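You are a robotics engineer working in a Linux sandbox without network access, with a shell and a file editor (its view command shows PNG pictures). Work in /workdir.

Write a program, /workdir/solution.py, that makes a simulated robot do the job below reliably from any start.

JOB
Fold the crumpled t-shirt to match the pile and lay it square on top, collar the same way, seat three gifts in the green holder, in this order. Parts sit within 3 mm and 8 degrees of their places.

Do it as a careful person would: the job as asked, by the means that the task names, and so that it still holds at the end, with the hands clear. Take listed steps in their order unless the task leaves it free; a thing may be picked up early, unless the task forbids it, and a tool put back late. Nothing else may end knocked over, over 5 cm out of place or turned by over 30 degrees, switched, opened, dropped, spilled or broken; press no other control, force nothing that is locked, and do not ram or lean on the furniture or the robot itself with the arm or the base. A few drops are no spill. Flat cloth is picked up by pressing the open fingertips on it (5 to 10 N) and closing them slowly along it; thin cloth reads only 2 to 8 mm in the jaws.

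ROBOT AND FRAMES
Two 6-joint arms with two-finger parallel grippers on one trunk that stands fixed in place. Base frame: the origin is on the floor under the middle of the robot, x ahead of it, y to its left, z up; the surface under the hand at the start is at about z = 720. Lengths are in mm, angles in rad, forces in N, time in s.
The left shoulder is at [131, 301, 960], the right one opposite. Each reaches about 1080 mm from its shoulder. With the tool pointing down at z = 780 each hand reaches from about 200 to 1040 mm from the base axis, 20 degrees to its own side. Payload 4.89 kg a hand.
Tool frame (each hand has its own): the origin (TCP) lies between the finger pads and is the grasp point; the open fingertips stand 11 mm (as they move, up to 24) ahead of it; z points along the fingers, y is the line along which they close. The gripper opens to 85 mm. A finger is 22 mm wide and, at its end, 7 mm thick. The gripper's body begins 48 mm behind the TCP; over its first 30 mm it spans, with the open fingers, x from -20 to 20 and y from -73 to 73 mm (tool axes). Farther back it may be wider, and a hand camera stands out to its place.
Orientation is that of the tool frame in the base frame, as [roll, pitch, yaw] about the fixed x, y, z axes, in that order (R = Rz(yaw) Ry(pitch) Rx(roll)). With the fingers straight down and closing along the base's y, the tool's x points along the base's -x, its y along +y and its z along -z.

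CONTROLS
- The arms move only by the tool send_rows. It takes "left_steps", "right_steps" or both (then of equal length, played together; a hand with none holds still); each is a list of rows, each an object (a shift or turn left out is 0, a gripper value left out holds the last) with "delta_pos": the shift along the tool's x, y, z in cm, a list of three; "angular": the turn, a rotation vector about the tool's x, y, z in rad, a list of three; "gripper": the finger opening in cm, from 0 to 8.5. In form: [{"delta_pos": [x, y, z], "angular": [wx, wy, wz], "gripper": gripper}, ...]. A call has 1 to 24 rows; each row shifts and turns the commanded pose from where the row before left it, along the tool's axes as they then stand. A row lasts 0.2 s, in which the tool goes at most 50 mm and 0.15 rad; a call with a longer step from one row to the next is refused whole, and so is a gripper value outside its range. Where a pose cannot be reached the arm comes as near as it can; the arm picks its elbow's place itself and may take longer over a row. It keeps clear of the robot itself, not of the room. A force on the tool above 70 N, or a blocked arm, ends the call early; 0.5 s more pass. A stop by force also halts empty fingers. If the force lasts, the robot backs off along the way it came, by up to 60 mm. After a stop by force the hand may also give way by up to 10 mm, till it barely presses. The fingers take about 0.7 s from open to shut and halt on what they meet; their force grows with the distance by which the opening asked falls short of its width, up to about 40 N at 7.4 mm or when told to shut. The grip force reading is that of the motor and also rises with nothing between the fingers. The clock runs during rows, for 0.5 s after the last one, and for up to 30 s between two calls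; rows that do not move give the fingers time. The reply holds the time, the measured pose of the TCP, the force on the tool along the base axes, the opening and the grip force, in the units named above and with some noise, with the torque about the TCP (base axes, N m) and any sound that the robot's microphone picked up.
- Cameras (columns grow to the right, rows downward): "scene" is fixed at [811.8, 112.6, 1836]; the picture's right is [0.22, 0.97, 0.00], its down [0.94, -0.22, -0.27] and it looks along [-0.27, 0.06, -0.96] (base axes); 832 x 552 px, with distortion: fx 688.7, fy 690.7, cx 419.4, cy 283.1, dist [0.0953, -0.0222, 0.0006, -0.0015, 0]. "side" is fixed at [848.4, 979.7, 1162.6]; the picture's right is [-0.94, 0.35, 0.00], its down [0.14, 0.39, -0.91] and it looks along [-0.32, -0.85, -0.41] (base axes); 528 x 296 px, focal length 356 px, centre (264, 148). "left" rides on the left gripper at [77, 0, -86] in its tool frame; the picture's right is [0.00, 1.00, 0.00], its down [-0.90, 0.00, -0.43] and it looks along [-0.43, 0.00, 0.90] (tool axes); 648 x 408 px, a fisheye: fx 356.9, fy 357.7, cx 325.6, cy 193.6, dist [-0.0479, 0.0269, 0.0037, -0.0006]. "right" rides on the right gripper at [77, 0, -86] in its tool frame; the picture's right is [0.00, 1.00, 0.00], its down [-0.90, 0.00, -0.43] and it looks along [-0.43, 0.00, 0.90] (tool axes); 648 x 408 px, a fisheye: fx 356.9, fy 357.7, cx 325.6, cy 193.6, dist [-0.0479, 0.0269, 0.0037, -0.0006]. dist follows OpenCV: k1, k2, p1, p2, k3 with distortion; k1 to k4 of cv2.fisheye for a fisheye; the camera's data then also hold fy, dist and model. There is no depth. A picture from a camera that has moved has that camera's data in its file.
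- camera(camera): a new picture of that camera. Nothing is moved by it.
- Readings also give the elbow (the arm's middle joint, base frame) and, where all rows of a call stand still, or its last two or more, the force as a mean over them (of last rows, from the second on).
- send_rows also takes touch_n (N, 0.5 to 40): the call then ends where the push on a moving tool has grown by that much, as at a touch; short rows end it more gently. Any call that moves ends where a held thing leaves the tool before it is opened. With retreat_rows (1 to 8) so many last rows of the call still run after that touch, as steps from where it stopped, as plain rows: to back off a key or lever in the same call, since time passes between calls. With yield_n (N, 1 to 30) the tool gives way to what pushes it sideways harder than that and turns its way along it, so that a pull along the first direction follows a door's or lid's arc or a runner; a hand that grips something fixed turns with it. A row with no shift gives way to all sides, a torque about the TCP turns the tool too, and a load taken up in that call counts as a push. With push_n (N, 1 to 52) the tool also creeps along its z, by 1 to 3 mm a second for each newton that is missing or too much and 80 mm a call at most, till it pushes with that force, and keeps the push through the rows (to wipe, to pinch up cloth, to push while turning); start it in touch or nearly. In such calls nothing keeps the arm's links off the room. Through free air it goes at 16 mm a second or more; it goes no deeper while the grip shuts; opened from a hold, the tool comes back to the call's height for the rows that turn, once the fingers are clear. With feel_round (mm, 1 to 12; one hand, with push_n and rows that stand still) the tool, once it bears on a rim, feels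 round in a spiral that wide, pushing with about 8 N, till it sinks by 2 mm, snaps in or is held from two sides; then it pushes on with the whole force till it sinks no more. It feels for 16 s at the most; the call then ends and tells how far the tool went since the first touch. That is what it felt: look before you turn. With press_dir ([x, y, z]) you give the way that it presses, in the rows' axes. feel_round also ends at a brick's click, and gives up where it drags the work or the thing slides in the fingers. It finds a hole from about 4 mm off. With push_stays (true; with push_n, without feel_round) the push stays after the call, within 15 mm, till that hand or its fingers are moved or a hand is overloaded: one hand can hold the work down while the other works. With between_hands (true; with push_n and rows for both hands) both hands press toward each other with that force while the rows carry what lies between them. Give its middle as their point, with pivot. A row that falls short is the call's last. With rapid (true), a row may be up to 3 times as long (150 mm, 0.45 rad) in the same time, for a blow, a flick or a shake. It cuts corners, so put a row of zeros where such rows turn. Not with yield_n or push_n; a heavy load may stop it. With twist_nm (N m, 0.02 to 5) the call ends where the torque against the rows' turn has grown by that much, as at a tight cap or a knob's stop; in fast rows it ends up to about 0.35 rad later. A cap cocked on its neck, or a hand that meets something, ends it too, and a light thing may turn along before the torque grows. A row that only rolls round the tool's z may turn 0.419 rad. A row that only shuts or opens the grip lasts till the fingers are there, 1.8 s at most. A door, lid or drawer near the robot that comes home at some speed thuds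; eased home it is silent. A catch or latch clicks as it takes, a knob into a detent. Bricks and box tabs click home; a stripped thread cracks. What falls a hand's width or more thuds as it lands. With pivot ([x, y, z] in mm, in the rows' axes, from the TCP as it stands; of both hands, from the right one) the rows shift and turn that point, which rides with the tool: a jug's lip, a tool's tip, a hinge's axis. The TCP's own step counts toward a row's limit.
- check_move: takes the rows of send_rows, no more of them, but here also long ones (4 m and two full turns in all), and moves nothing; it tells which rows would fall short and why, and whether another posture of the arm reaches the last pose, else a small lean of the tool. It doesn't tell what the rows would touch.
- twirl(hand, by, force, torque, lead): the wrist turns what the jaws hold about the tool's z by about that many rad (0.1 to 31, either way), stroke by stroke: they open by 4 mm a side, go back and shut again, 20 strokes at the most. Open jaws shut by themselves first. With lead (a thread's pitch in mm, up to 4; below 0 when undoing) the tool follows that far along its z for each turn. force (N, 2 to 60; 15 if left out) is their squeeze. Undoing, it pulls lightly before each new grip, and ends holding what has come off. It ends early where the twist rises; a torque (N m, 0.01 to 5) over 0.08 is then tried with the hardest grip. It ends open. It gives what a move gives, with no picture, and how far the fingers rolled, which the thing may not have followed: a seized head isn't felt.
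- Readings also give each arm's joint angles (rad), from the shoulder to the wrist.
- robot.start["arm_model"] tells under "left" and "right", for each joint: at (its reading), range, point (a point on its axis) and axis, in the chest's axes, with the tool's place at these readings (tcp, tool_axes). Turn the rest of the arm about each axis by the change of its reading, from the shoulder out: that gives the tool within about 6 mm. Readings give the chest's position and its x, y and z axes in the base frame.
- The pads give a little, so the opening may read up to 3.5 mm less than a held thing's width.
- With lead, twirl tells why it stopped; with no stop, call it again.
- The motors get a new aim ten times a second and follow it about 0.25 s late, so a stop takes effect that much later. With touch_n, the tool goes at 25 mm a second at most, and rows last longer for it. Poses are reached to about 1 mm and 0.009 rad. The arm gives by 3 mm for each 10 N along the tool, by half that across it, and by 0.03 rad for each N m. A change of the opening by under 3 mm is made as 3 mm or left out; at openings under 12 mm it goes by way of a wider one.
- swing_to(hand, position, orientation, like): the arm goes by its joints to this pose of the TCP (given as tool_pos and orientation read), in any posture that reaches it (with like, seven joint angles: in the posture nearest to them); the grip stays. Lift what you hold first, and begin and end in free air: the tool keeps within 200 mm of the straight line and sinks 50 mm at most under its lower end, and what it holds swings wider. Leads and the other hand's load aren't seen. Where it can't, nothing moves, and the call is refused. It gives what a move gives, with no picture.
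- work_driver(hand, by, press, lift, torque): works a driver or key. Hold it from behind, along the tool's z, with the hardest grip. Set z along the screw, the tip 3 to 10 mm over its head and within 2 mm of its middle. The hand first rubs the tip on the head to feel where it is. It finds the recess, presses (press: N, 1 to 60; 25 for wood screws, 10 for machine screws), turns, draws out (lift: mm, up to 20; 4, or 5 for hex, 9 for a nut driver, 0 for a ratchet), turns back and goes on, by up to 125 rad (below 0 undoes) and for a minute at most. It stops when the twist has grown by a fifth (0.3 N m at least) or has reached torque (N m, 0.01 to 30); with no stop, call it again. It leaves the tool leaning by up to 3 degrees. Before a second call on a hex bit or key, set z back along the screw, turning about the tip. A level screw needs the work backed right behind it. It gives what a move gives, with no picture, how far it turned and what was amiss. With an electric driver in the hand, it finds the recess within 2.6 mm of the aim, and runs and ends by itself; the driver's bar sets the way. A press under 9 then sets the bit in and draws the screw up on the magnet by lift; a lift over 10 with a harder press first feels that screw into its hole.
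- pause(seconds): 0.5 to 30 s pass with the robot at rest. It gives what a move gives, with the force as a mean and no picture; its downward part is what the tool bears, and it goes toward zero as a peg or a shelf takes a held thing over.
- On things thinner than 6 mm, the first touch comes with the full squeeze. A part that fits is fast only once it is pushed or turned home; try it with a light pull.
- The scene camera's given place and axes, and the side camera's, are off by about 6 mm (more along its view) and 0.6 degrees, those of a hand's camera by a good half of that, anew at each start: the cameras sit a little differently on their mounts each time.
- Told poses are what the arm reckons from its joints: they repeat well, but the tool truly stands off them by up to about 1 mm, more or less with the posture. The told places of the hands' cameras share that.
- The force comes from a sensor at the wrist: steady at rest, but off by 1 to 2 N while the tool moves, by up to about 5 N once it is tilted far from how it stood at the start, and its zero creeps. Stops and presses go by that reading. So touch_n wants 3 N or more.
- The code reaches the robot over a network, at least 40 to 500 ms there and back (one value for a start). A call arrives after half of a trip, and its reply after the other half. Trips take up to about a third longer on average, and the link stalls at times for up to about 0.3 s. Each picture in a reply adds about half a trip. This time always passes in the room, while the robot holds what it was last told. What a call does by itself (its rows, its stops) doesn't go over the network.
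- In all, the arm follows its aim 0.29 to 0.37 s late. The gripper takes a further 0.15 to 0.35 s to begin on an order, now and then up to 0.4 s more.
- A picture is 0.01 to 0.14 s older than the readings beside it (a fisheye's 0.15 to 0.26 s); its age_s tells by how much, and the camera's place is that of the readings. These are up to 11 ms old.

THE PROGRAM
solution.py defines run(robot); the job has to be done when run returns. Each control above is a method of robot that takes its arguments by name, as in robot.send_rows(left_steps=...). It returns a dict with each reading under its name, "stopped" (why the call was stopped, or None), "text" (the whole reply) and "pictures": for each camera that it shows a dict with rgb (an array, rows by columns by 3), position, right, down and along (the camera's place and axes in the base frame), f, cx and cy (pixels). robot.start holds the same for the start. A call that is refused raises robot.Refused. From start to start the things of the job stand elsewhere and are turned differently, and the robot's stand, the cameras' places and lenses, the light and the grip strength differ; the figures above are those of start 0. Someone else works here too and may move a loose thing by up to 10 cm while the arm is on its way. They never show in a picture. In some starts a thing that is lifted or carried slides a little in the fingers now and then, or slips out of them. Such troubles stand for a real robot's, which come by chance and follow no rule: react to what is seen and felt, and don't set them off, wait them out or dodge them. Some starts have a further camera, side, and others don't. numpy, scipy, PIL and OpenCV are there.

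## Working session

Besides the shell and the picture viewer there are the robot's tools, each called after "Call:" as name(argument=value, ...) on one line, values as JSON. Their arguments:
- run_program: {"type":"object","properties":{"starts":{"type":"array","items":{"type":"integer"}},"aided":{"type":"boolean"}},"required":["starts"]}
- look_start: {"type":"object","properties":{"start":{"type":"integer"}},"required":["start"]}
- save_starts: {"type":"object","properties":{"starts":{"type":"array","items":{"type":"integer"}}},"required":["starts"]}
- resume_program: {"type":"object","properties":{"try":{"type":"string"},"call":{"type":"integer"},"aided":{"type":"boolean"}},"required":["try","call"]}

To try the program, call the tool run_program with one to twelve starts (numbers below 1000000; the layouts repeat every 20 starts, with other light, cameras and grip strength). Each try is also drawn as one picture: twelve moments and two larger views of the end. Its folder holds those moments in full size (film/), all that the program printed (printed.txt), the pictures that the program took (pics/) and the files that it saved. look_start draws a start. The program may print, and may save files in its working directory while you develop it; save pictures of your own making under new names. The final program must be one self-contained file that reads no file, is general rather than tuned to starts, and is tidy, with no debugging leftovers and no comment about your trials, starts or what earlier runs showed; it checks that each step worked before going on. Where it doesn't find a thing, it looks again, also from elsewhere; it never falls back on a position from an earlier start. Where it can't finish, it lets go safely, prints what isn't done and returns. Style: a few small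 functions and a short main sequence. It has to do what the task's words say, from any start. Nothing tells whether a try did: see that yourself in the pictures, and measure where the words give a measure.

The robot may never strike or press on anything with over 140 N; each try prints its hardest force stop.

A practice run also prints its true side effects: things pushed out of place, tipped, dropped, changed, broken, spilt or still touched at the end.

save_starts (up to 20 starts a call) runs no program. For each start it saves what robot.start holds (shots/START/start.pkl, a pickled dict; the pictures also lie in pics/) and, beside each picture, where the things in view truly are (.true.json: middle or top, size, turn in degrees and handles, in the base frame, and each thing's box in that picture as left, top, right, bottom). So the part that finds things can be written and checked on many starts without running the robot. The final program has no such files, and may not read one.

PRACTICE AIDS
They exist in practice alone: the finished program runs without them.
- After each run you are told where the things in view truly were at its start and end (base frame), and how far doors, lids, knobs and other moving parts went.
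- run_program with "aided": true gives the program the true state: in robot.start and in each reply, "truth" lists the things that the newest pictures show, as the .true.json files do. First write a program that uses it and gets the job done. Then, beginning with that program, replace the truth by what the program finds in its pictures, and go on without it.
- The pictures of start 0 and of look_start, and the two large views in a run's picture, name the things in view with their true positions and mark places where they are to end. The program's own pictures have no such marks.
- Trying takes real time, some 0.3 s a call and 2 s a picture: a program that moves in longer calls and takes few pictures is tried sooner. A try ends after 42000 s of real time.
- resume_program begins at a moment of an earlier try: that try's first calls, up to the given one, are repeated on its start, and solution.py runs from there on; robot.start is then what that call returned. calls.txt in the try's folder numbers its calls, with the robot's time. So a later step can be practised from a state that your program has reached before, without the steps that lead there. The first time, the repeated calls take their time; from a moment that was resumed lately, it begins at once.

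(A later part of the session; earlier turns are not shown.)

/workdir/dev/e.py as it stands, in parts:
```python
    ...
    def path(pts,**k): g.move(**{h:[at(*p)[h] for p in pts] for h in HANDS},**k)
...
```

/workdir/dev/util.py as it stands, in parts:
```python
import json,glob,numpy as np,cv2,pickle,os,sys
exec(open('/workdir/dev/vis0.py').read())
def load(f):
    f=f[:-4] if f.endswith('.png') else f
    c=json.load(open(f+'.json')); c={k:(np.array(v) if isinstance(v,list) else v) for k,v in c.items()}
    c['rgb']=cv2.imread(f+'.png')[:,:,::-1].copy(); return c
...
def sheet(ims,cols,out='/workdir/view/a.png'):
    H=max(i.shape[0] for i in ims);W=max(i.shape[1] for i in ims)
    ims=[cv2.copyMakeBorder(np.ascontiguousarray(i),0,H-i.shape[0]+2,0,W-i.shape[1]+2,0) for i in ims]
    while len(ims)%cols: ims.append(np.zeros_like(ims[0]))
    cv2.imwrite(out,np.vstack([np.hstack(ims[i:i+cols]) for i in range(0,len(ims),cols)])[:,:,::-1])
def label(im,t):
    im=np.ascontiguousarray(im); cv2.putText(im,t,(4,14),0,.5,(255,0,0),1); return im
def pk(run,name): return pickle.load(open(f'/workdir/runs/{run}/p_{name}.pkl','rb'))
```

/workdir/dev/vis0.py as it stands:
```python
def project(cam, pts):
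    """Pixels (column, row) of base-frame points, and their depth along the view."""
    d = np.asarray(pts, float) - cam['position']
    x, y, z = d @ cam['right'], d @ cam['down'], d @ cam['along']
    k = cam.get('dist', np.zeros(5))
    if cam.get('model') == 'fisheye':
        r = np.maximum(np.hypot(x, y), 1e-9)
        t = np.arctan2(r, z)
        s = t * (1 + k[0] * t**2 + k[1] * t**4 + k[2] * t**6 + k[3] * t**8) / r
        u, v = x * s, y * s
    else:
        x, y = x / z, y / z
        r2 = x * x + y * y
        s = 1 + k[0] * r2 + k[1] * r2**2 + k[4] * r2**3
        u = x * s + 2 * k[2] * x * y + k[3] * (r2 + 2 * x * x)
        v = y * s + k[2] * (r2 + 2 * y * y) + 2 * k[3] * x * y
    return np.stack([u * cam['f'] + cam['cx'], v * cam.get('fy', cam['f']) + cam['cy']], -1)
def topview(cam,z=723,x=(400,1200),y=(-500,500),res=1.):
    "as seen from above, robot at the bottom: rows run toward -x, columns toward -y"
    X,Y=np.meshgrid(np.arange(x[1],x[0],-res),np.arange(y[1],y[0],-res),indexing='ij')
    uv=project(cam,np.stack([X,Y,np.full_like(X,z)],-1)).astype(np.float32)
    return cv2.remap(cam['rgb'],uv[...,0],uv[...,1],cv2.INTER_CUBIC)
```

Call:
run_program(starts=[0,1,2,3,4,5,9,10,11,12,16,17], aided=true)

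```text
start 0: the program ran to its end; ended at 142 s after 72 calls; force stops 0; side effects: none; picture: runs/006_start0/film.png
truly, at the start (base frame, mm): yellow t-shirt middle [757.0, 106.0, 742.0], its own corners (two of the hem, then the upper outer ends) [[706.0, 83.0, 723.0], [761.0, 112.0, 722.0], [790.0, 44.0, 721.0], [713.0, 221.0, 721.0]], the middle of its top edge [802.0, 141.0, 722.0], 22% lying open; toothbrush case middle [598.0, 380.0, 739.0], turned 86.0 degrees; toothpaste middle [723.0, 502.0, 742.0], turned 99.0 degrees; sticker roll middle [590.0, -320.0, 738.0], turned 52.0 degrees; t-shirt board middle [771.0, -233.0, 724.0], turned -90.0 degrees; folded yellow t-shirt middle [819.0, -236.0, 759.0], turned -89.0 degrees; gift board middle [740.0, 472.0, 724.0], turned -90.0 degrees; folded yellow t-shirt middle [817.0, -233.0, 738.0], turned -91.0 degrees
truly, at the end (base frame, mm): yellow t-shirt middle [787.0, -213.0, 780.0], its own corners (two of the hem, then the upper outer ends) [[916.0, -122.0, 761.0], [882.0, -280.0, 786.0], [801.0, -246.0, 780.0], [746.0, -223.0, 777.0]], the middle of its top edge [884.0, -158.0, 789.0], 27% lying open; toothbrush case middle [598.0, 380.0, 739.0], turned 86.0 degrees; toothpaste middle [723.0, 502.0, 742.0], turned 99.0 degrees; sticker roll middle [590.0, -320.0, 738.0], turned 52.0 degrees; folded yellow t-shirt middle [819.0, -236.0, 759.0], turned -89.0 degrees; folded yellow t-shirt middle [817.0, -233.0, 738.0], turned -91.0 degrees; t-shirt board middle [771.0, -233.0, 724.0], turned -90.0 degrees; gift board middle [740.0, 472.0, 724.0], turned -90.0 degrees
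truly, parts that move: sliding glass door slides from 0 (shut) to 1150 (open) mm: 1150 at the start, 1150 to 1150 on the way, 1150 at the end

start 1: the program crashed; ended at 24 s after 16 calls; force stops 0; side effects: bc tee is still touched; picture: runs/006_start1/film.png
truly, at the start (base frame, mm): yellow t-shirt middle [657.0, -94.0, 742.0], its own corners (two of the hem, then the upper outer ends) [[606.0, -117.0, 723.0], [661.0, -88.0, 722.0], [690.0, -156.0, 721.0], [613.0, 21.0, 721.0]], the middle of its top edge [702.0, -59.0, 722.0], 22% lying open; toothbrush case middle [494.0, 244.0, 739.0], turned -91.0 degrees; toothpaste middle [588.0, 321.0, 742.0], turned 13.0 degrees; sticker roll middle [489.0, -342.0, 741.0], turned -156.0 degrees; gift board middle [640.0, 272.0, 724.0], turned -90.0 degrees; gift holder middle [720.0, 272.0, 735.0], turned -90.0 degrees
truly, at the end (base frame, mm): yellow t-shirt middle [642.0, -20.0, 824.0], its own corners (two of the hem, then the upper outer ends) [[613.0, -29.0, 803.0], [606.0, -46.0, 722.0], [614.0, -87.0, 1062.0], [741.0, 1.0, 721.0]], the middle of its top edge [689.0, -89.0, 851.0], 16% lying open; toothbrush case middle [494.0, 244.0, 739.0], turned -91.0 degrees; toothpaste middle [588.0, 321.0, 742.0], turned 13.0 degrees; sticker roll middle [489.0, -342.0, 741.0], turned -156.0 degrees
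Traceback (most recent call last):
  File "solution.py", line 187, in run
    survey(g,x0,yc,'s1')
    ~~~~~~^^^^^^^^^^^^^^
  File "solution.py", line 147, in survey
    c=max(cv2.findContours(m,cv2.RETR_EXTERNAL,cv2.CHAIN_APPROX_NONE)[0],key=cv2.contourArea)[:,0]
      ~~~^^^^^^^^^^^^^^^^^^^^^^^^^^^^^^^^^^^^^^^^^^^^^^^^^^^^^^^^^^^^^^^^^^^^^^^^^^^^^^^^^^^^
ValueError: max() iterable argument is empty

start 2: the program ran to its end; ended at 142 s after 66 calls; force stops 1, the hardest at 70 N; side effects: none; picture: runs/006_start2/film.png
truly, at the start (base frame, mm): yellow t-shirt middle [707.0, -45.0, 742.0], its own corners (two of the hem, then the upper outer ends) [[656.0, -68.0, 723.0], [711.0, -39.0, 722.0], [740.0, -106.0, 721.0], [663.0, 71.0, 721.0]], the middle of its top edge [752.0, -9.0, 722.0], 22% lying open; toothbrush case middle [580.0, 322.0, 739.0], turned -90.0 degrees; toothpaste middle [513.0, 248.0, 734.0], turned -99.0 degrees; sticker roll middle [540.0, -294.0, 741.0], turned -86.0 degrees; folded yellow t-shirt middle [765.0, -328.0, 759.0], turned -77.0 degrees; gift board middle [690.0, 322.0, 724.0], turned -90.0 degrees; folded yellow t-shirt middle [764.0, -318.0, 738.0], turned -80.0 degrees; t-shirt board middle [718.0, -334.0, 724.0], turned -78.0 degrees; gift holder middle [770.0, 322.0, 735.0], turned -90.0 degrees
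truly, at the end (base frame, mm): yellow t-shirt middle [788.0, -221.0, 764.0], its own corners (two of the hem, then the upper outer ends) [[678.0, -331.0, 771.0], [840.0, -271.0, 817.0], [745.0, -211.0, 737.0], [776.0, -190.0, 728.0]], the middle of its top edge [823.0, -140.0, 744.0], 26% lying open; toothbrush case middle [580.0, 322.0, 739.0], turned -90.0 degrees; toothpaste middle [513.0, 248.0, 734.0], turned -99.0 degrees; sticker roll middle [540.0, -294.0, 741.0], turned -86.0 degrees; folded yellow t-shirt middle [765.0, -328.0, 759.0], turned -77.0 degrees; folded yellow t-shirt middle [764.0, -318.0, 738.0], turned -80.0 degrees; t-shirt board middle [718.0, -334.0, 724.0], turned -78.0 degrees; gift board middle [690.0, 322.0, 724.0], turned -90.0 degrees
truly, parts that move: sliding glass door slides from 0 (shut) to 1150 (open) mm: 1150 at the start, 1150 to 1150 on the way, 1150 at the end

start 3: the program ran to its end; ended at 156 s after 66 calls; force stops 0; side effects: none; picture: runs/006_start3/film.png
truly, at the start (base frame, mm): yellow t-shirt middle [707.0, 6.0, 742.0], its own corners (two of the hem, then the upper outer ends) [[656.0, -17.0, 723.0], [711.0, 12.0, 722.0], [740.0, -56.0, 721.0], [663.0, 121.0, 721.0]], the middle of its top edge [752.0, 41.0, 722.0], 22% lying open; toothbrush case middle [520.0, 326.0, 736.0], turned -109.0 degrees; toothpaste middle [645.0, 372.0, 742.0], turned -90.0 degrees; sticker roll middle [603.0, -353.0, 741.0], turned 119.0 degrees; gift board middle [690.0, 372.0, 724.0], turned -90.0 degrees; gift holder middle [770.0, 372.0, 735.0], turned -90.0 degrees; t-shirt board middle [765.0, -289.0, 724.0], turned -89.0 degrees; folded yellow t-shirt middle [813.0, -292.0, 759.0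], turned -88.0 degrees; folded yellow t-shirt middle [811.0, -288.0, 738.0], turned -91.0 degrees
truly, at the end (base frame, mm): yellow t-shirt middle [776.0, -275.0, 784.0], its own corners (two of the hem, then the upper outer ends) [[873.0, -181.0, 756.0], [855.0, -336.0, 774.0], [823.0, -341.0, 787.0], [744.0, -223.0, 788.0]], the middle of its top edge [884.0, -222.0, 772.0], 29% lying open; toothbrush case middle [520.0, 326.0, 736.0], turned -109.0 degrees; toothpaste middle [645.0, 372.0, 742.0], turned -90.0 degrees; sticker roll middle [603.0, -353.0, 741.0], turned 119.0 degrees; folded yellow t-shirt middle [813.0, -292.0, 759.0], turned -88.0 degrees; folded yellow t-shirt middle [811.0, -288.0, 738.0], turned -91.0 degrees; t-shirt board middle [765.0, -289.0, 724.0], turned -89.0 degrees; gift board middle [690.0, 372.0, 724.0], turned -90.0 degrees
truly, parts that move: sliding glass door slides from 0 (shut) to 1150 (open) mm: 1150 at the start, 1150 to 1150 on the way, 1150 at the end

start 4: the program ran to its end; ended at 140 s after 72 calls; force stops 1, the hardest at 81 N; side effects: none; picture: runs/006_start4/film.png
truly, at the start (base frame, mm): yellow t-shirt middle [757.0, 6.0, 742.0], its own corners (two of the hem, then the upper outer ends) [[706.0, -17.0, 723.0], [761.0, 12.0, 722.0], [790.0, -56.0, 721.0], [713.0, 121.0, 721.0]], the middle of its top edge [802.0, 41.0, 722.0], 22% lying open; toothbrush case middle [595.0, 351.0, 739.0], turned -89.0 degrees; toothpaste middle [684.0, 381.0, 742.0], turned 78.0 degrees; sticker roll middle [570.0, -279.0, 739.0], turned 18.0 degrees; gift board middle [740.0, 372.0, 724.0], turned -90.0 degrees; gift holder middle [820.0, 372.0, 735.0], turned -90.0 degrees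; t-shirt board middle [758.0, -326.0, 724.0], turned -81.0 degrees; folded yellow t-shirt middle [806.0, -322.0, 759.0], turned -80.0 degrees; folded yellow t-shirt middle [805.0, -312.0, 738.0], turned -83.0 degrees
truly, at the end (base frame, mm): yellow t-shirt middle [757.0, 17.0, 732.0], its own corners (two of the hem, then the upper outer ends) [[957.0, -10.0, 732.0], [891.0, 31.0, 736.0], [665.0, 5.0, 731.0], [664.0, 60.0, 736.0]], the middle of its top edge [572.0, 61.0, 722.0], 43% lying open; toothbrush case middle [595.0, 351.0, 739.0], turned -89.0 degrees; toothpaste middle [684.0, 381.0, 742.0], turned 78.0 degrees; sticker roll middle [570.0, -279.0, 739.0], turned 18.0 degrees; folded yellow t-shirt middle [806.0, -322.0, 759.0], turned -80.0 degrees; folded yellow t-shirt middle [805.0, -312.0, 738.0], turned -83.0 degrees; t-shirt board middle [758.0, -326.0, 724.0], turned -81.0 degrees; gift board middle [740.0, 372.0, 724.0], turned -90.0 degrees

start 5: the program ran to its end; ended at 148 s after 80 calls; force stops 0; side effects: none; picture: runs/006_start5/film.png
truly, at the start (base frame, mm): yellow t-shirt middle [657.0, 106.0, 742.0], its own corners (two of the hem, then the upper outer ends) [[606.0, 83.0, 723.0], [661.0, 112.0, 722.0], [690.0, 44.0, 721.0], [613.0, 221.0, 721.0]], the middle of its top edge [702.0, 141.0, 722.0], 22% lying open; toothbrush case middle [476.0, 464.0, 737.0], turned -117.0 degrees; toothpaste middle [595.0, 472.0, 742.0], turned -90.0 degrees; sticker roll middle [602.0, -194.0, 741.0], turned 124.0 degrees; gift board middle [640.0, 472.0, 724.0], turned -90.0 degrees; t-shirt board middle [753.0, -223.0, 724.0], turned -89.0 degrees; folded yellow t-shirt middle [801.0, -226.0, 759.0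], turned -88.0 degrees; folded yellow t-shirt middle [799.0, -222.0, 738.0], turned -90.0 degrees; gift holder middle [720.0, 472.0, 735.0], turned -90.0 degrees
truly, at the end (base frame, mm): yellow t-shirt middle [791.0, -220.0, 781.0], its own corners (two of the hem, then the upper outer ends) [[845.0, -101.0, 722.0], [867.0, -312.0, 771.0], [792.0, -239.0, 782.0], [864.0, -166.0, 804.0]], the middle of its top edge [909.0, -279.0, 771.0], 34% lying open; toothbrush case middle [476.0, 464.0, 737.0], turned -117.0 degrees; toothpaste middle [595.0, 472.0, 742.0], turned -90.0 degrees; sticker roll middle [602.0, -194.0, 741.0], turned 124.0 degrees; folded yellow t-shirt middle [800.0, -226.0, 759.0], turned -88.0 degrees; folded yellow t-shirt middle [799.0, -222.0, 738.0], turned -90.0 degrees; t-shirt board middle [753.0, -223.0, 724.0], turned -89.0 degrees; gift board middle [640.0, 472.0, 724.0], turned -90.0 degrees; gift holder middle [720.0, 472.0, 735.0], turned -90.0 degrees; sliding glass door middle [1186.0, -321.0, 1112.0], slid to 1150.0 (shut 0.0, open 1150.0)
truly, parts that move: sliding glass door slides from 0 (shut) to 1150 (open) mm: 1150 at the start, 1150 to 1150 on the way, 1150 at the end

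start 9: the program ran to its end; ended at 121 s after 66 calls; force stops 1, the hardest at 94 N; side effects: none; picture: runs/006_start9/film.png
truly, at the start (base frame, mm): yellow t-shirt middle [707.0, -45.0, 742.0], its own corners (two of the hem, then the upper outer ends) [[656.0, -68.0, 723.0], [711.0, -39.0, 722.0], [740.0, -106.0, 721.0], [663.0, 71.0, 721.0]], the middle of its top edge [752.0, -9.0, 722.0], 22% lying open; toothbrush case middle [558.0, 394.0, 739.0], turned -12.0 degrees; toothpaste middle [668.0, 365.0, 742.0], turned 88.0 degrees; sticker roll middle [598.0, -293.0, 741.0], turned 2.0 degrees; t-shirt board middle [741.0, -323.0, 724.0], turned -88.0 degrees; gift board middle [690.0, 322.0, 724.0], turned -90.0 degrees; folded yellow t-shirt middle [789.0, -324.0, 759.0], turned -87.0 degrees; folded yellow t-shirt middle [788.0, -320.0, 738.0], turned -90.0 degrees
truly, at the end (base frame, mm): yellow t-shirt middle [796.0, -313.0, 791.0], its own corners (two of the hem, then the upper outer ends) [[752.0, -318.0, 824.0], [833.0, -388.0, 793.0], [749.0, -237.0, 774.0], [825.0, -243.0, 775.0]], the middle of its top edge [909.0, -326.0, 758.0], 26% lying open; toothbrush case middle [558.0, 394.0, 739.0], turned -12.0 degrees; toothpaste middle [668.0, 365.0, 742.0], turned 88.0 degrees; sticker roll middle [598.0, -293.0, 741.0], turned 2.0 degrees; folded yellow t-shirt middle [788.0, -330.0, 759.0], turned -88.0 degrees; folded yellow t-shirt middle [788.0, -323.0, 738.0], turned -90.0 degrees; t-shirt board middle [741.0, -323.0, 724.0], turned -88.0 degrees; gift board middle [690.0, 322.0, 724.0], turned -90.0 degrees

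start 10: the program ran to its end; ended at 154 s after 80 calls; force stops 0; side effects: none; picture: runs/006_start10/film.png
truly, at the start (base frame, mm): yellow t-shirt middle [707.0, 105.0, 742.0], its own corners (two of the hem, then the upper outer ends) [[656.0, 82.0, 723.0], [711.0, 111.0, 722.0], [740.0, 44.0, 721.0], [663.0, 221.0, 721.0]], the middle of its top edge [753.0, 141.0, 722.0], 22% lying open; toothbrush case middle [580.0, 472.0, 739.0], turned -90.0 degrees; toothpaste middle [645.0, 472.0, 742.0], turned -90.0 degrees; sticker roll middle [550.0, -320.0, 739.0], turned 128.0 degrees; gift board middle [690.0, 472.0, 724.0], turned -90.0 degrees; gift holder middle [770.0, 472.0, 735.0], turned -90.0 degrees
truly, at the end (base frame, mm): yellow t-shirt middle [787.0, -241.0, 790.0], its own corners (two of the hem, then the upper outer ends) [[892.0, -143.0, 742.0], [794.0, -129.0, 727.0], [749.0, -232.0, 775.0], [814.0, -343.0, 786.0]], the middle of its top edge [789.0, -290.0, 797.0], 25% lying open; toothbrush case middle [580.0, 472.0, 739.0], turned -90.0 degrees; toothpaste middle [645.0, 472.0, 742.0], turned -90.0 degrees; sticker roll middle [550.0, -320.0, 739.0], turned 128.0 degrees; folded yellow t-shirt middle [779.0, -245.0, 759.0], turned -91.0 degrees; folded yellow t-shirt middle [777.0, -244.0, 738.0], turned -94.0 degrees; t-shirt board middle [731.0, -240.0, 724.0], turned -92.0 degrees; gift board middle [690.0, 472.0, 724.0], turned -90.0 degrees

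start 11: the program ran to its end; ended at 159 s after 80 calls; force stops 0; side effects: none; picture: runs/006_start11/film.png
truly, at the start (base frame, mm): yellow t-shirt middle [757.0, -95.0, 742.0], its own corners (two of the hem, then the upper outer ends) [[706.0, -118.0, 723.0], [761.0, -89.0, 722.0], [789.0, -156.0, 721.0], [713.0, 21.0, 721.0]], the middle of its top edge [802.0, -59.0, 722.0], 22% lying open; toothbrush case middle [562.0, 295.0, 732.0], turned -93.0 degrees; toothpaste middle [695.0, 272.0, 742.0], turned -90.0 degrees; sticker roll middle [553.0, -352.0, 737.0], turned 41.0 degrees; gift board middle [740.0, 272.0, 724.0], turned -90.0 degrees; gift holder middle [820.0, 272.0, 735.0], turned -90.0 degrees; folded yellow t-shirt middle [788.0, -445.0, 759.0], turned -89.0 degrees; t-shirt board middle [740.0, -442.0, 724.0], turned -90.0 degrees; folded yellow t-shirt middle [786.0, -442.0, 738.0], turned -91.0 degrees
truly, at the end (base frame, mm): yellow t-shirt middle [873.0, -410.0, 785.0], its own corners (two of the hem, then the upper outer ends) [[821.0, -335.0, 727.0], [791.0, -532.0, 775.0], [873.0, -437.0, 791.0], [889.0, -361.0, 752.0]], the middle of its top edge [862.0, -436.0, 771.0], 23% lying open; toothbrush case middle [562.0, 295.0, 732.0], turned -93.0 degrees; toothpaste middle [695.0, 272.0, 742.0], turned -90.0 degrees; sticker roll middle [553.0, -352.0, 737.0], turned 41.0 degrees; folded yellow t-shirt middle [788.0, -445.0, 759.0], turned -89.0 degrees; folded yellow t-shirt middle [786.0, -442.0, 738.0], turned -91.0 degrees; t-shirt board middle [740.0, -442.0, 724.0], turned -90.0 degrees

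start 12: the program ran to its end; ended at 157 s after 80 calls; force stops 0; side effects: none; picture: runs/006_start12/film.png
truly, at the start (base frame, mm): yellow t-shirt middle [757.0, 106.0, 742.0], its own corners (two of the hem, then the upper outer ends) [[706.0, 83.0, 723.0], [761.0, 112.0, 722.0], [790.0, 44.0, 721.0], [713.0, 221.0, 721.0]], the middle of its top edge [802.0, 141.0, 722.0], 22% lying open; toothbrush case middle [605.0, 418.0, 739.0], turned 103.0 degrees; toothpaste middle [695.0, 472.0, 742.0], turned -90.0 degrees; sticker roll middle [589.0, -148.0, 741.0], turned -167.0 degrees; gift board middle [740.0, 472.0, 724.0], turned -90.0 degrees; t-shirt board middle [748.0, -229.0, 724.0], turned -87.0 degrees; folded yellow t-shirt middle [796.0, -229.0, 759.0], turned -85.0 degrees; folded yellow t-shirt middle [797.0, -223.0, 738.0], turned -88.0 degrees
truly, at the end (base frame, mm): yellow t-shirt middle [801.0, -238.0, 776.0], its own corners (two of the hem, then the upper outer ends) [[680.0, -200.0, 764.0], [669.0, -211.0, 761.0], [841.0, -303.0, 770.0], [936.0, -140.0, 736.0]], the middle of its top edge [867.0, -272.0, 771.0], 40% lying open; toothbrush case middle [605.0, 418.0, 739.0], turned 103.0 degrees; toothpaste middle [695.0, 472.0, 742.0], turned -90.0 degrees; sticker roll middle [589.0, -148.0, 741.0], turned -167.0 degrees; folded yellow t-shirt middle [796.0, -229.0, 759.0], turned -85.0 degrees; folded yellow t-shirt middle [797.0, -223.0, 738.0], turned -88.0 degrees; t-shirt board middle [748.0, -229.0, 724.0], turned -87.0 degrees; gift board middle [740.0, 472.0, 724.0], turned -90.0 degrees
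truly, parts that move: sliding glass door slides from 0 (shut) to 1150 (open) mm: 1150 at the start, 1150 to 1150 on the way, 1150 at the end

start 16: the program ran to its end; ended at 161 s after 72 calls; force stops 0; side effects: none; picture: runs/006_start16/film.png
truly, at the start (base frame, mm): yellow t-shirt middle [657.0, -95.0, 742.0], its own corners (two of the hem, then the upper outer ends) [[606.0, -118.0, 723.0], [661.0, -89.0, 722.0], [689.0, -156.0, 721.0], [613.0, 21.0, 721.0]], the middle of its top edge [702.0, -59.0, 722.0], 22% lying open; toothbrush case middle [514.0, 253.0, 739.0], turned 89.0 degrees; toothpaste middle [596.0, 303.0, 742.0], turned 116.0 degrees; sticker roll middle [502.0, -349.0, 741.0], turned 119.0 degrees; gift board middle [640.0, 272.0, 724.0], turned -90.0 degrees; gift holder middle [720.0, 272.0, 735.0], turned -90.0 degrees; folded yellow t-shirt middle [713.0, -445.0, 759.0], turned -88.0 degrees; folded yellow t-shirt middle [712.0, -441.0, 738.0], turned -90.0 degrees; t-shirt board middle [665.0, -443.0, 724.0], turned -89.0 degrees
truly, at the end (base frame, mm): yellow t-shirt middle [682.0, -432.0, 783.0], its own corners (two of the hem, then the upper outer ends) [[810.0, -331.0, 750.0], [782.0, -549.0, 768.0], [730.0, -466.0, 789.0], [689.0, -394.0, 789.0]], the middle of its top edge [774.0, -372.0, 788.0], 30% lying open; toothbrush case middle [514.0, 253.0, 739.0], turned 89.0 degrees; toothpaste middle [596.0, 303.0, 742.0], turned 116.0 degrees; sticker roll middle [501.0, -349.0, 741.0], turned 119.0 degrees; folded yellow t-shirt middle [713.0, -445.0, 759.0], turned -88.0 degrees; folded yellow t-shirt middle [712.0, -441.0, 738.0], turned -90.0 degrees; t-shirt board middle [665.0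, -443.0, 724.0], turned -89.0 degrees; gift board middle [640.0, 272.0, 724.0], turned -90.0 degrees
truly, parts that move: sliding glass door slides from 0 (shut) to 1150 (open) mm: 1150 at the start, 1150 to 1150 on the way, 1150 at the end

start 17: the program ran to its end; ended at 162 s after 66 calls; force stops 0; side effects: none; picture: runs/006_start17/film.png
truly, at the start (base frame, mm): yellow t-shirt middle [657.0, -95.0, 742.0], its own corners (two of the hem, then the upper outer ends) [[606.0, -118.0, 723.0], [661.0, -89.0, 722.0], [689.0, -156.0, 721.0], [613.0, 21.0, 721.0]], the middle of its top edge [702.0, -59.0, 722.0], 22% lying open; toothbrush case middle [530.0, 272.0, 739.0], turned -90.0 degrees; toothpaste middle [595.0, 272.0, 742.0], turned -90.0 degrees; sticker roll middle [563.0, -315.0, 737.0], turned -159.0 degrees; gift board middle [640.0, 272.0, 724.0], turned -90.0 degrees; gift holder middle [720.0, 272.0, 735.0], turned -90.0 degrees
truly, at the end (base frame, mm): yellow t-shirt middle [864.0, -482.0, 768.0], its own corners (two of the hem, then the upper outer ends) [[804.0, -371.0, 774.0], [785.0, -550.0, 757.0], [837.0, -559.0, 750.0], [833.0, -421.0, 779.0]], the middle of its top edge [894.0, -505.0, 722.0], 27% lying open; toothbrush case middle [530.0, 272.0, 739.0], turned -90.0 degrees; toothpaste middle [595.0, 272.0, 742.0], turned -90.0 degrees; sticker roll middle [558.0, -313.0, 740.0], turned -112.0 degrees; folded yellow t-shirt middle [757.0, -454.0, 759.0], turned -93.0 degrees; folded yellow t-shirt middle [755.0, -453.0, 738.0], turned -95.0 degrees; t-shirt board middle [709.0, -448.0, 724.0], turned -94.0 degrees; gift board middle [640.0, 272.0, 724.0], turned -90.0 degrees
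truly, parts that move: sliding glass door slides from 0 (shut) to 1150 (open) mm: 1150 at the start, 1150 to 1150 on the way, 1150 at the end
```

```bash
cd /workdir; ls runs | grep 006; ls runs/006_start0; tail -1 runs/006_start0/log.txt; head -1 runs/006_start0/log.txt; cut -c1-230 runs/006_start0/log.txt | sed -n 2,80p
```

```text
006_start0
006_start1
006_start10
006_start11
006_start12
006_start16
006_start17
006_start2
006_start3
006_start4
006_start5
006_start9
calls.txt
film
film.png
log.txt
p_h0.pkl
p_h1.pkl
p_pile.pkl
p_s1.pkl
p_s2.pkl
p_s3left.pkl
p_s3right.pkl
p_s4.pkl
p_t0.pkl
p_t1.pkl
p_t2.pkl
p_z0.pkl
p_z1.pkl
pics
printed.txt
solution.py
Fri Jan  1 04:47:57 2027
layout 0 Fri Jan  1 04:02:25 2027
0 A 2
#1 send T2 c2.0  L[450 520 1000] F[0 0 1] w85.3 R[786 -224 1050] F[0 1 0] w85.3 | 706 83 723 | 761 112 722 | 790 44 721 | 713 221 721 | n 802 141 722 o0.22 top785
#2 came T4 c  | 706 83 723 | 761 112 722 | 790 44 721 | 713 221 721 | n 802 141 722 o0.22 top785
#3 send T26 c5.5  L[706 223 749] F[-0 0 0] w26.5 R[555 -304 1020] F[2 -4 -2] w60.5 | 706 83 723 | 761 112 722 | 790 44 721 | 713 221 721 | n 802 141 722 o0.22 top785
#4 send T114 c7.7  L[706 223 747] F[-2 0 7] w1.6 | 706 83 723 | 761 112 722 | 789 44 721 | 715 219 720 | n 803 141 722 o0.22 top785
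#5 send T246 c12.1  L[599 118 1438] F[0 -1 2] w1.6 R[690 -215 980] F[1 -4 -3] w60.5 | 664 98 1078 | 564 114 924 | 685 131 961 | 619 101 1423 | n 592 149 1191 o0.14 top1436
#6 came T251 c  | 667 95 1079 | 563 109 923 | 691 128 961 | 619 101 1423 | n 595 149 1191 o0.15 top1436
#7 send T322 c15.7  R[634 59 977] F[1 -6 -1] w60.5 | 663 73 1079 | 574 151 924 | 704 90 962 | 618 101 1422 | n 623 157 1190 o0.14 top1436
#8 came T326 c  | 664 71 1080 | 573 152 925 | 705 87 963 | 618 101 1423 | n 624 155 1189 o0.14 top1436
#9 send T363 c17.4  R[700 81 975] F[1 -5 -2] w60.5 | 677 109 1081 | 580 127 924 | 691 136 962 | 618 101 1422 | n 588 143 1190 o0.13 top1436
#10 send T408 c19.2  R[700 81 975] F[0 -5 -2] w1.1 | 672 111 1079 | 607 107 923 | 679 145 962 | 618 101 1422 | n 578 123 1189 o0.13 top1436
#11 send T530 c23.4  L[889 316 1143] F[-1 -1 0] w1.6 R[885 -88 1143] F[1 -1 -0] w1.1 | 904 204 771 | 918 -94 833 | 905 -111 1050 | 896 303 1116 | n 901 121 954 o0.21 top1132
#12 send T643 c27.5  L[581 265 769] F[0 -0 0] w1.6 R[580 -36 769] F[1 -0 1] w1.1 | 902 203 726 | 864 -106 729 | 630 -84 721 | 581 252 740 | n 746 120 726 o0.62 top767
#13 send T680 c29.1  L[581 265 769] F[0 -0 0] w35.6 R[580 -36 769] F[1 -0 1] w35.9 | 902 203 727 | 864 -107 728 | 634 -88 721 | 597 253 742 | n 746 119 726 o0.62 top767
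#14 send T720 c30.7  L[580 265 839] F[0 -0 -0] w35.6 R[580 -36 839] F[0 -1 0] w35.9 | 902 203 727 | 864 -107 728 | 639 -96 721 | 586 283 732 | n 746 120 726 o0.63 top767
#15 send T732 c33.1  L[763 175 1121] F[0 -1 -2] w85.3 R[451 -520 1000] F[0 -1 0] w85.3 | 902 203 727 | 864 -107 728 | 639 -96 721 | 586 283 732 | n 746 120 726 o0.63 top767
#16 came T733 c  | 902 203 727 | 864 -107 728 | 639 -96 721 | 586 283 732 | n 746 120 726 o0.63 top767
#17 send T743 c36.4  L[887 196 775] F[-0 -0 0] w32.1 R[849 -94 772] F[1 -0 1] w31.6 | 902 203 727 | 864 -107 728 | 639 -96 721 | 586 283 732 | n 746 120 726 o0.63 top767
#18 send T780 c38.0  L[888 195 747] F[-0 -1 1] w32.1 R[851 -96 747] F[-0 -1 1] w31.6 | 903 205 729 | 864 -108 722 | 639 -96 721 | 586 283 732 | n 746 119 726 o0.63 top767
#19 send T834 c39.4  L[885 179 747] F[0 1 3] w3.2 R[853 -80 747] F[0 -1 3] w2.4 | 899 178 728 | 866 -83 722 | 642 -97 721 | 590 286 732 | n 746 119 726 o0.6 top767
#20 send T921 c43.2  L[536 250 1192] F[0 -1 -0] w3.2 R[537 -17 1194] F[0 -0 0] w2.4 | 550 250 1173 | 550 -18 1169 | 524 -62 856 | 534 275 888 | n 501 152 795 o0.22 top1188
#21 came T924 c  | 550 250 1173 | 550 -18 1169 | 535 -66 858 | 543 276 889 | n 514 152 795 o0.21 top1188
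#22 came T927 c  | 550 250 1173 | 550 -18 1169 | 556 -68 861 | 552 274 889 | n 538 151 796 o0.19 top1188
#23 send T1058 c48.0  L[950 252 755] F[-0 -1 0] w3.2 R[942 -22 753] F[1 -1 1] w2.4 | 966 252 737 | 963 -20 733 | 654 -51 721 | 675 327 726 | n 551 159 722 o0.91 top760
#24 send T1141 c50.2  L[948 157 755] F[0 -0 1] w3.2 | 965 157 739 | 963 -20 734 | 654 -51 721 | 722 330 725 | n 568 171 722 o0.82 top754
#25 send T1204 c51.8  L[947 157 755] F[0 -1 0] w36.5 | 969 170 740 | 963 -20 734 | 654 -51 721 | 722 330 725 | n 568 171 722 o0.83 top757
#26 send T1257 c53.4  L[947 140 825] F[-0 -1 0] w36.5 | 973 165 743 | 963 -20 734 | 654 -51 721 | 722 330 725 | n 568 171 722 o0.83 top757
#27 send T1368 c57.0  L[450 520 1000] F[0 -1 -0] w36.5 | 973 165 743 | 963 -20 734 | 654 -51 721 | 722 330 725 | n 568 171 722 o0.83 top757
#28 send T1441 c59.2  R[939 68 756] F[1 -2 0] w2.4 | 974 168 743 | 962 72 740 | 664 -50 721 | 722 330 725 | n 569 169 722 o0.73 top757
#29 send T1497 c60.8  R[939 67 756] F[1 -1 1] w36.5 | 975 167 742 | 962 59 739 | 664 -50 721 | 722 330 725 | n 569 169 722 o0.75 top758
#30 send T1534 c62.4  R[939 86 825] F[1 -2 0] w36.5 | 975 167 742 | 962 74 736 | 664 -50 721 | 722 330 725 | n 569 169 722 o0.74 top757
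#31 send T1538 c65.3  R[448 -518 1002] F[1 0 0] w36.5 | 975 167 742 | 962 74 736 | 664 -50 721 | 722 330 725 | n 569 169 722 o0.74 top757
#32 send T1540 c67.7  L[764 175 1120] F[0 -0 -2] w85.3 R[451 -521 1000] F[0 -0 0] w85.3 | 975 167 742 | 962 74 736 | 664 -50 721 | 722 330 725 | n 569 169 722 o0.74 top757
#33 came T1542 c  | 975 167 742 | 962 74 736 | 664 -50 721 | 722 330 725 | n 569 169 722 o0.74 top757
#34 send T1552 c70.7  L[729 320 775] F[0 -0 0] w32.1 | 975 167 742 | 962 74 736 | 664 -50 721 | 722 330 725 | n 569 169 722 o0.74 top757
#35 send T1592 c72.3  L[727 320 748] F[-0 0 4] w32.1 | 982 183 734 | 962 74 736 | 664 -50 721 | 723 329 723 | n 569 169 722 o0.76 top754
#36 send T1674 c74.8  L[728 304 749] F[1 0 7] w3.5 | 982 183 734 | 962 74 736 | 664 -50 721 | 726 306 723 | n 569 169 722 o0.75 top754
#37 send T1766 c78.0  L[728 104 756] F[0 0 3] w3.5 | 975 161 746 | 962 74 736 | 664 -50 721 | 726 105 730 | n 570 169 722 o0.57 top770
#38 send T1799 c79.4  L[728 103 755] F[-0 -0 1] w36.5 | 976 164 745 | 962 74 736 | 664 -50 721 | 726 116 734 | n 568 168 722 o0.58 top768
#39 send T1828 c81.9  L[727 86 825] F[0 -0 -1] w36.5 | 976 164 745 | 962 74 736 | 664 -50 721 | 727 104 741 | n 568 168 722 o0.58 top768
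#40 send T1830 c84.4  L[451 520 1000] F[0 -1 -0] w36.5 | 976 164 745 | 962 74 736 | 664 -50 721 | 727 104 741 | n 568 168 722 o0.58 top768
#41 send T1832 c86.6  L[766 176 1118] F[0 -0 -2] w85.3 R[450 -520 1000] F[0 0 0] w85.3 | 976 164 745 | 962 74 736 | 664 -50 721 | 727 104 741 | n 568 168 722 o0.58 top768
#42 came T1833 c  | 976 164 745 | 962 74 736 | 664 -50 721 | 727 104 741 | n 568 168 722 o0.58 top768
#43 send T1837 c89.7  R[668 -39 774] F[0 -1 2] w31.6 | 976 164 745 | 962 74 736 | 664 -50 721 | 727 104 741 | n 568 168 722 o0.58 top768
#44 send T1860 c91.3  R[670 -40 747] F[0 -0 0] w31.6 | 976 164 745 | 962 74 736 | 665 -50 721 | 727 104 741 | n 568 168 722 o0.58 top768
#45 send T1897 c92.7  R[671 -24 747] F[0 -2 8] w4.1 | 976 164 745 | 962 74 736 | 665 -26 721 | 727 104 741 | n 568 168 722 o0.57 top768
#46 send T1963 c95.3  R[671 80 754] F[-0 -1 2] w4.1 | 976 164 745 | 961 76 735 | 666 80 727 | 725 104 743 | n 568 168 722 o0.53 top768
#47 send T1995 c96.7  R[671 80 754] F[-0 -0 1] w35.9 | 976 164 745 | 961 75 735 | 667 83 730 | 726 110 742 | n 568 168 722 o0.53 top768
#48 send T2026 c98.3  R[672 98 824] F[1 -0 -0] w35.9 | 976 164 745 | 961 75 735 | 668 85 730 | 728 112 742 | n 568 168 722 o0.53 top768
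#49 send T2028 c100.9  R[447 -518 1002] F[2 0 0] w35.9 | 976 164 745 | 961 75 735 | 668 85 730 | 728 112 742 | n 568 168 722 o0.53 top768
#50 send T2030 c102.7  L[765 176 1120] F[0 -0 -1] w85.3 R[451 -521 1001] F[0 -0 0] w85.3 | 976 164 745 | 961 75 735 | 668 85 730 | 728 112 742 | n 568 168 722 o0.53 top768
#51 came T2031 c  | 976 164 745 | 961 75 735 | 668 85 730 | 728 112 742 | n 568 168 722 o0.53 top768
strip 553.0 986.7 -15.5 163.8 2.2
#52 send T2034 c106.3  L[959 194 778] F[1 -1 0] w36.5 R[958 32 778] F[1 -2 2] w36.5 | 976 164 745 | 961 75 735 | 668 85 730 | 728 112 742 | n 568 168 722 o0.53 top768
#53 send T2054 c107.9  L[960 191 751] F[0 -0 1] w36.5 R[958 32 752] F[1 -2 1] w36.5 | 975 164 736 | 961 75 735 | 668 85 730 | 728 112 742 | n 568 168 722 o0.53 top766
#54 send T2086 c109.3  L[962 173 750] F[0 -0 2] w3.2 R[958 49 752] F[1 -2 2] w3.2 | 976 163 734 | 962 79 735 | 668 85 730 | 728 112 742 | n 568 168 722 o0.51 top766
#55 send T2200 c113.5  L[590 158 765] F[0 -0 2] w3.2 R[595 34 766] F[1 0 2] w3.2 | 604 142 755 | 577 67 756 | 663 84 730 | 715 110 742 | n 567 168 722 o0.25 top766
#56 send T2250 c115.1  L[590 161 763] F[1 7 -1] w40.0 R[596 32 766] F[-1 -8 3] w40.0 | 606 123 750 | 567 76 754 | 664 85 730 | 716 111 741 | n 567 168 722 o0.25 top764
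#57 send T2289 c116.7  L[565 160 832] F[2 11 -1] w40.0 R[571 32 836] F[-1 -12 1] w40.0 | 584 117 762 | 545 72 747 | 663 85 730 | 716 111 741 | n 565 168 722 o0.25 top765
#58 send T2295 c119.1  L[763 166 1122] F[1 -0 -1] w85.3 R[447 -512 1014] F[1 -1 1] w85.3 | 584 117 762 | 545 72 747 | 663 85 730 | 716 111 741 | n 565 168 722 o0.25 top765
#59 came T2296 c  | 584 117 762 | 545 72 747 | 663 85 730 | 716 111 741 | n 565 168 722 o0.25 top765
packet 541.0 740.0 -6.0 205.0 0.0
#60 send T2307 c122.3  L[726 187 782] F[-0 0 0] w45.9 R[725 12 782] F[0 -1 0] w46.4 | 584 117 762 | 545 72 747 | 663 85 730 | 716 111 741 | n 565 168 722 o0.25 top765
#61 send T2348 c124.0  L[726 187 755] F[0 -0 1] w45.9 R[725 11 753] F[1 -1 0] w46.4 | 584 117 763 | 546 72 747 | 663 85 730 | 716 113 739 | n 565 168 722 o0.26 top766
#62 send T2393 c125.3  L[703 187 755] F[1 -1 4] w6.8 R[702 12 754] F[1 0 2] w5.1 | 574 115 760 | 541 70 747 | 655 85 729 | 704 115 739 | n 561 169 722 o0.23 top766
#63 send T2541 c130.4  L[908 -139 1039] F[-0 -1 1] w6.5 R[917 -323 1041] F[1 1 1] w5.1 | 894 -167 801 | 904 -282 828 | 915 -253 948 | 915 -219 999 | n 945 -177 859 o0.1 top1047
#64 came T2545 c  | 895 -168 801 | 903 -284 828 | 915 -254 948 | 915 -219 999 | n 947 -178 859 o0.1 top1046
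#65 came T2551 c  | 899 -171 801 | 906 -283 828 | 916 -253 948 | 915 -219 999 | n 949 -178 859 o0.1 top1047
#66 came T2557 c  | 899 -170 801 | 907 -283 828 | 916 -253 947 | 915 -219 999 | n 948 -177 859 o0.1 top1047
#67 send T2668 c134.9  L[728 -144 810] F[1 -1 3] w6.5 R[724 -318 810] F[2 -0 3] w5.1 | 916 -122 763 | 879 -280 786 | 800 -246 781 | 747 -223 775 | n 880 -156 789 o0.25 top805
#68 send T2708 c136.7  L[728 -143 808] F[0 -1 -0] w50.5 R[724 -318 809] F[1 -1 1] w50.0 | 916 -122 761 | 883 -280 786 | 801 -246 780 | 747 -223 776 | n 884 -158 789 o0.27 top806
#69 send T2728 c138.3  L[703 -143 878] F[-0 -0 -0] w50.5 R[699 -318 879] F[0 0 0] w50.0 | 916 -122 761 | 882 -280 786 | 801 -246 780 | 746 -223 777 | n 884 -158 789 o0.27 top805
#70 send T2731 c141.3  L[448 519 1000] F[0 -1 0] w85.3 R[817 -232 1000] F[-0 -0 0] w85.3 | 916 -122 761 | 882 -280 786 | 801 -246 780 | 746 -223 777 | n 884 -158 789 o0.27 top805
#71 came T2732 c  | 916 -122 761 | 882 -280 786 | 801 -246 780 | 746 -223 777 | n 884 -158 789 o0.27 top805
#72 came T2733 c  | 916 -122 761 | 882 -280 786 | 801 -246 780 | 746 -223 777 | n 884 -158 789 o0.27 top805
{'yellow t-shirt': {'name': 'yellow t-shirt', 'centre': [787.0, -213.0, 780.0], 'corners': [[708.0, -325.0, 783.0], [879.0, -316.0, 778.0], [916.0, -122.0, 761.0], [707.0, -123.0, 776.0]], 'top_z': 805.0, 'own_corners': [[916.0, -
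Fri Jan  1 04:47:57 2027
```

```bash
cd /workdir; cat > dev/stage.py <<'E'
import sys; sys.path.insert(0,'/workdir/dev')
from util import *
run=sys.argv[1]; names=sys.argv[2].split(','); starts=[int(a) for a in sys.argv[3].split(',')]; res=float(sys.argv[4]) if len(sys.argv)>4 else 1.6
cols=int(sys.argv[5]) if len(sys.argv)>5 else 4
ims=[]
for s in starts:
    T=json.load(open(sorted(glob.glob(f'/workdir/shots/{s%20}/pics/*scene.true.json'))[0]))['things']
    c=[t for t in T if t['name']=='yellow t-shirt'][0]['centre']; x0=c[0]-202; yc=c[1]+10
    for n in names:
        try: cam,sh,_=pk(f'{run}_start{s}',n)
        except Exception: continue
        x=(x0-60,x0+500);y=(yc-300,yc+300)
        im=np.ascontiguousarray(topview(cam,724,x,y,res))
        if sh:
            for i,p in enumerate(sh['own_corners']+[sh['neck']]): cv2.putText(im,'0123n'[i],(int((y[1]-p[1])/res)-4,int((x[1]-p[0])/res)+4),0,.4,(255,0,0),1)
        ims.append(label(im,f'{s} {n}'))
sheet(ims,cols)
E
python dev/stage.py 006 s1 0,1,2,3,4,5,9,10,11,12,16,17
```

```text
(no output)
```

View /workdir/view/a.png

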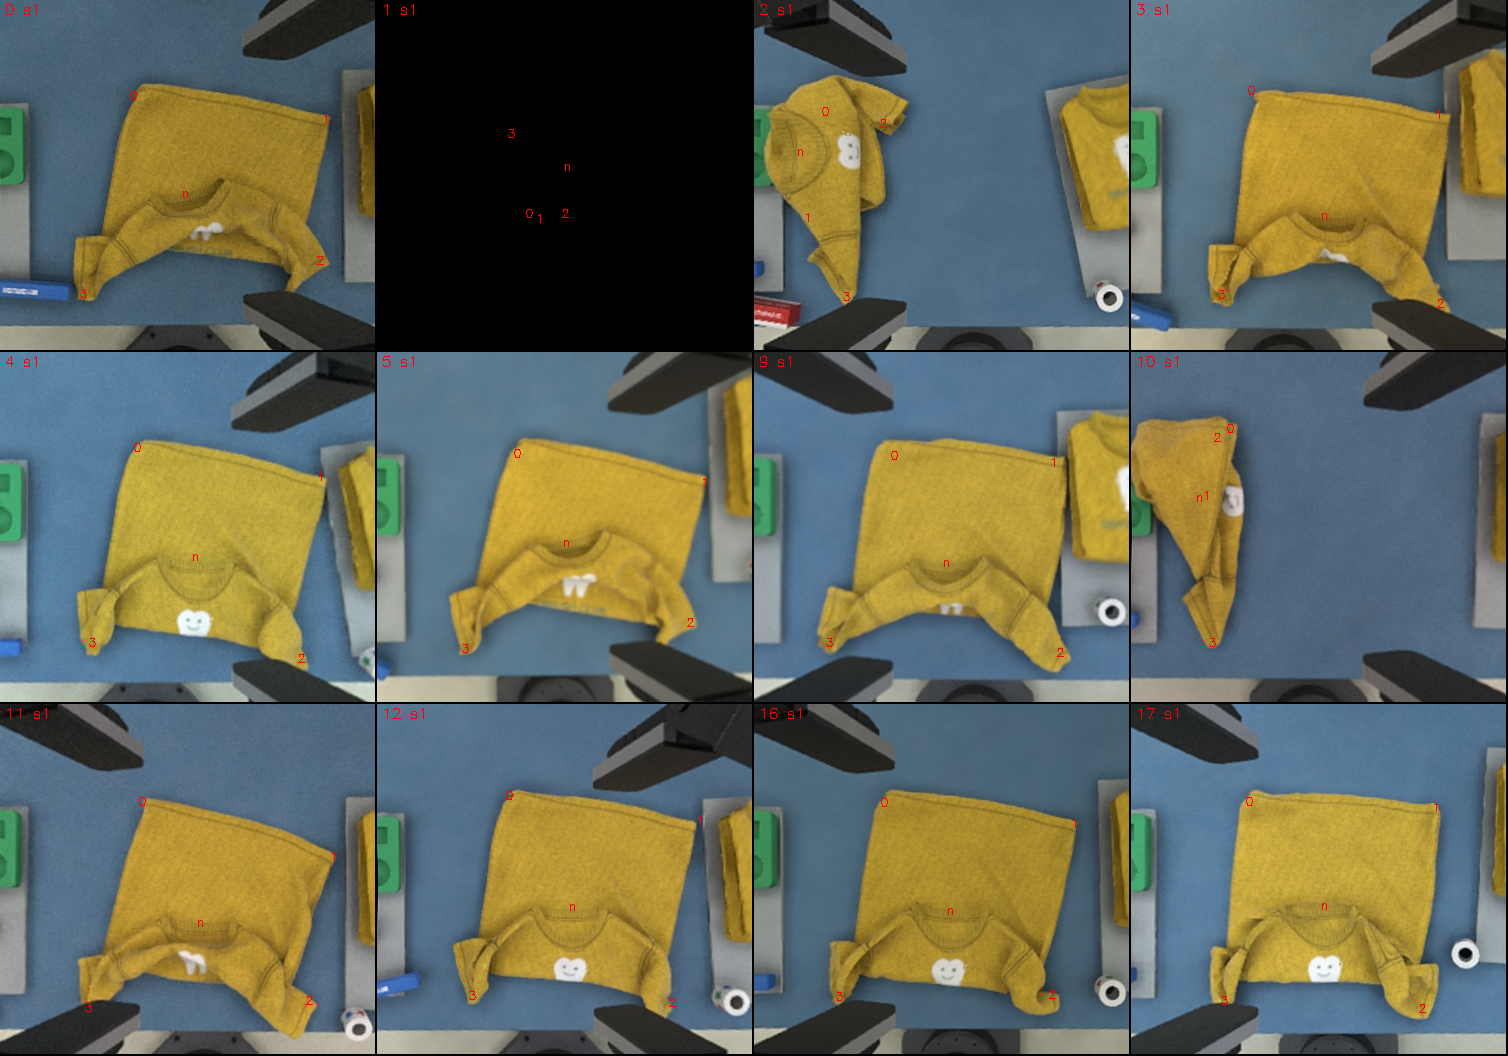

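```bash
cd /workdir; python dev/stage.py 006 s2,s3left,s3right,s4 0,3,4,5,9 1.7; cp view/a.png view/b.png; python dev/stage.py 006 s2,s3left,s3right,s4 11,12,16,17 1.7
```

```text
(no output)
```

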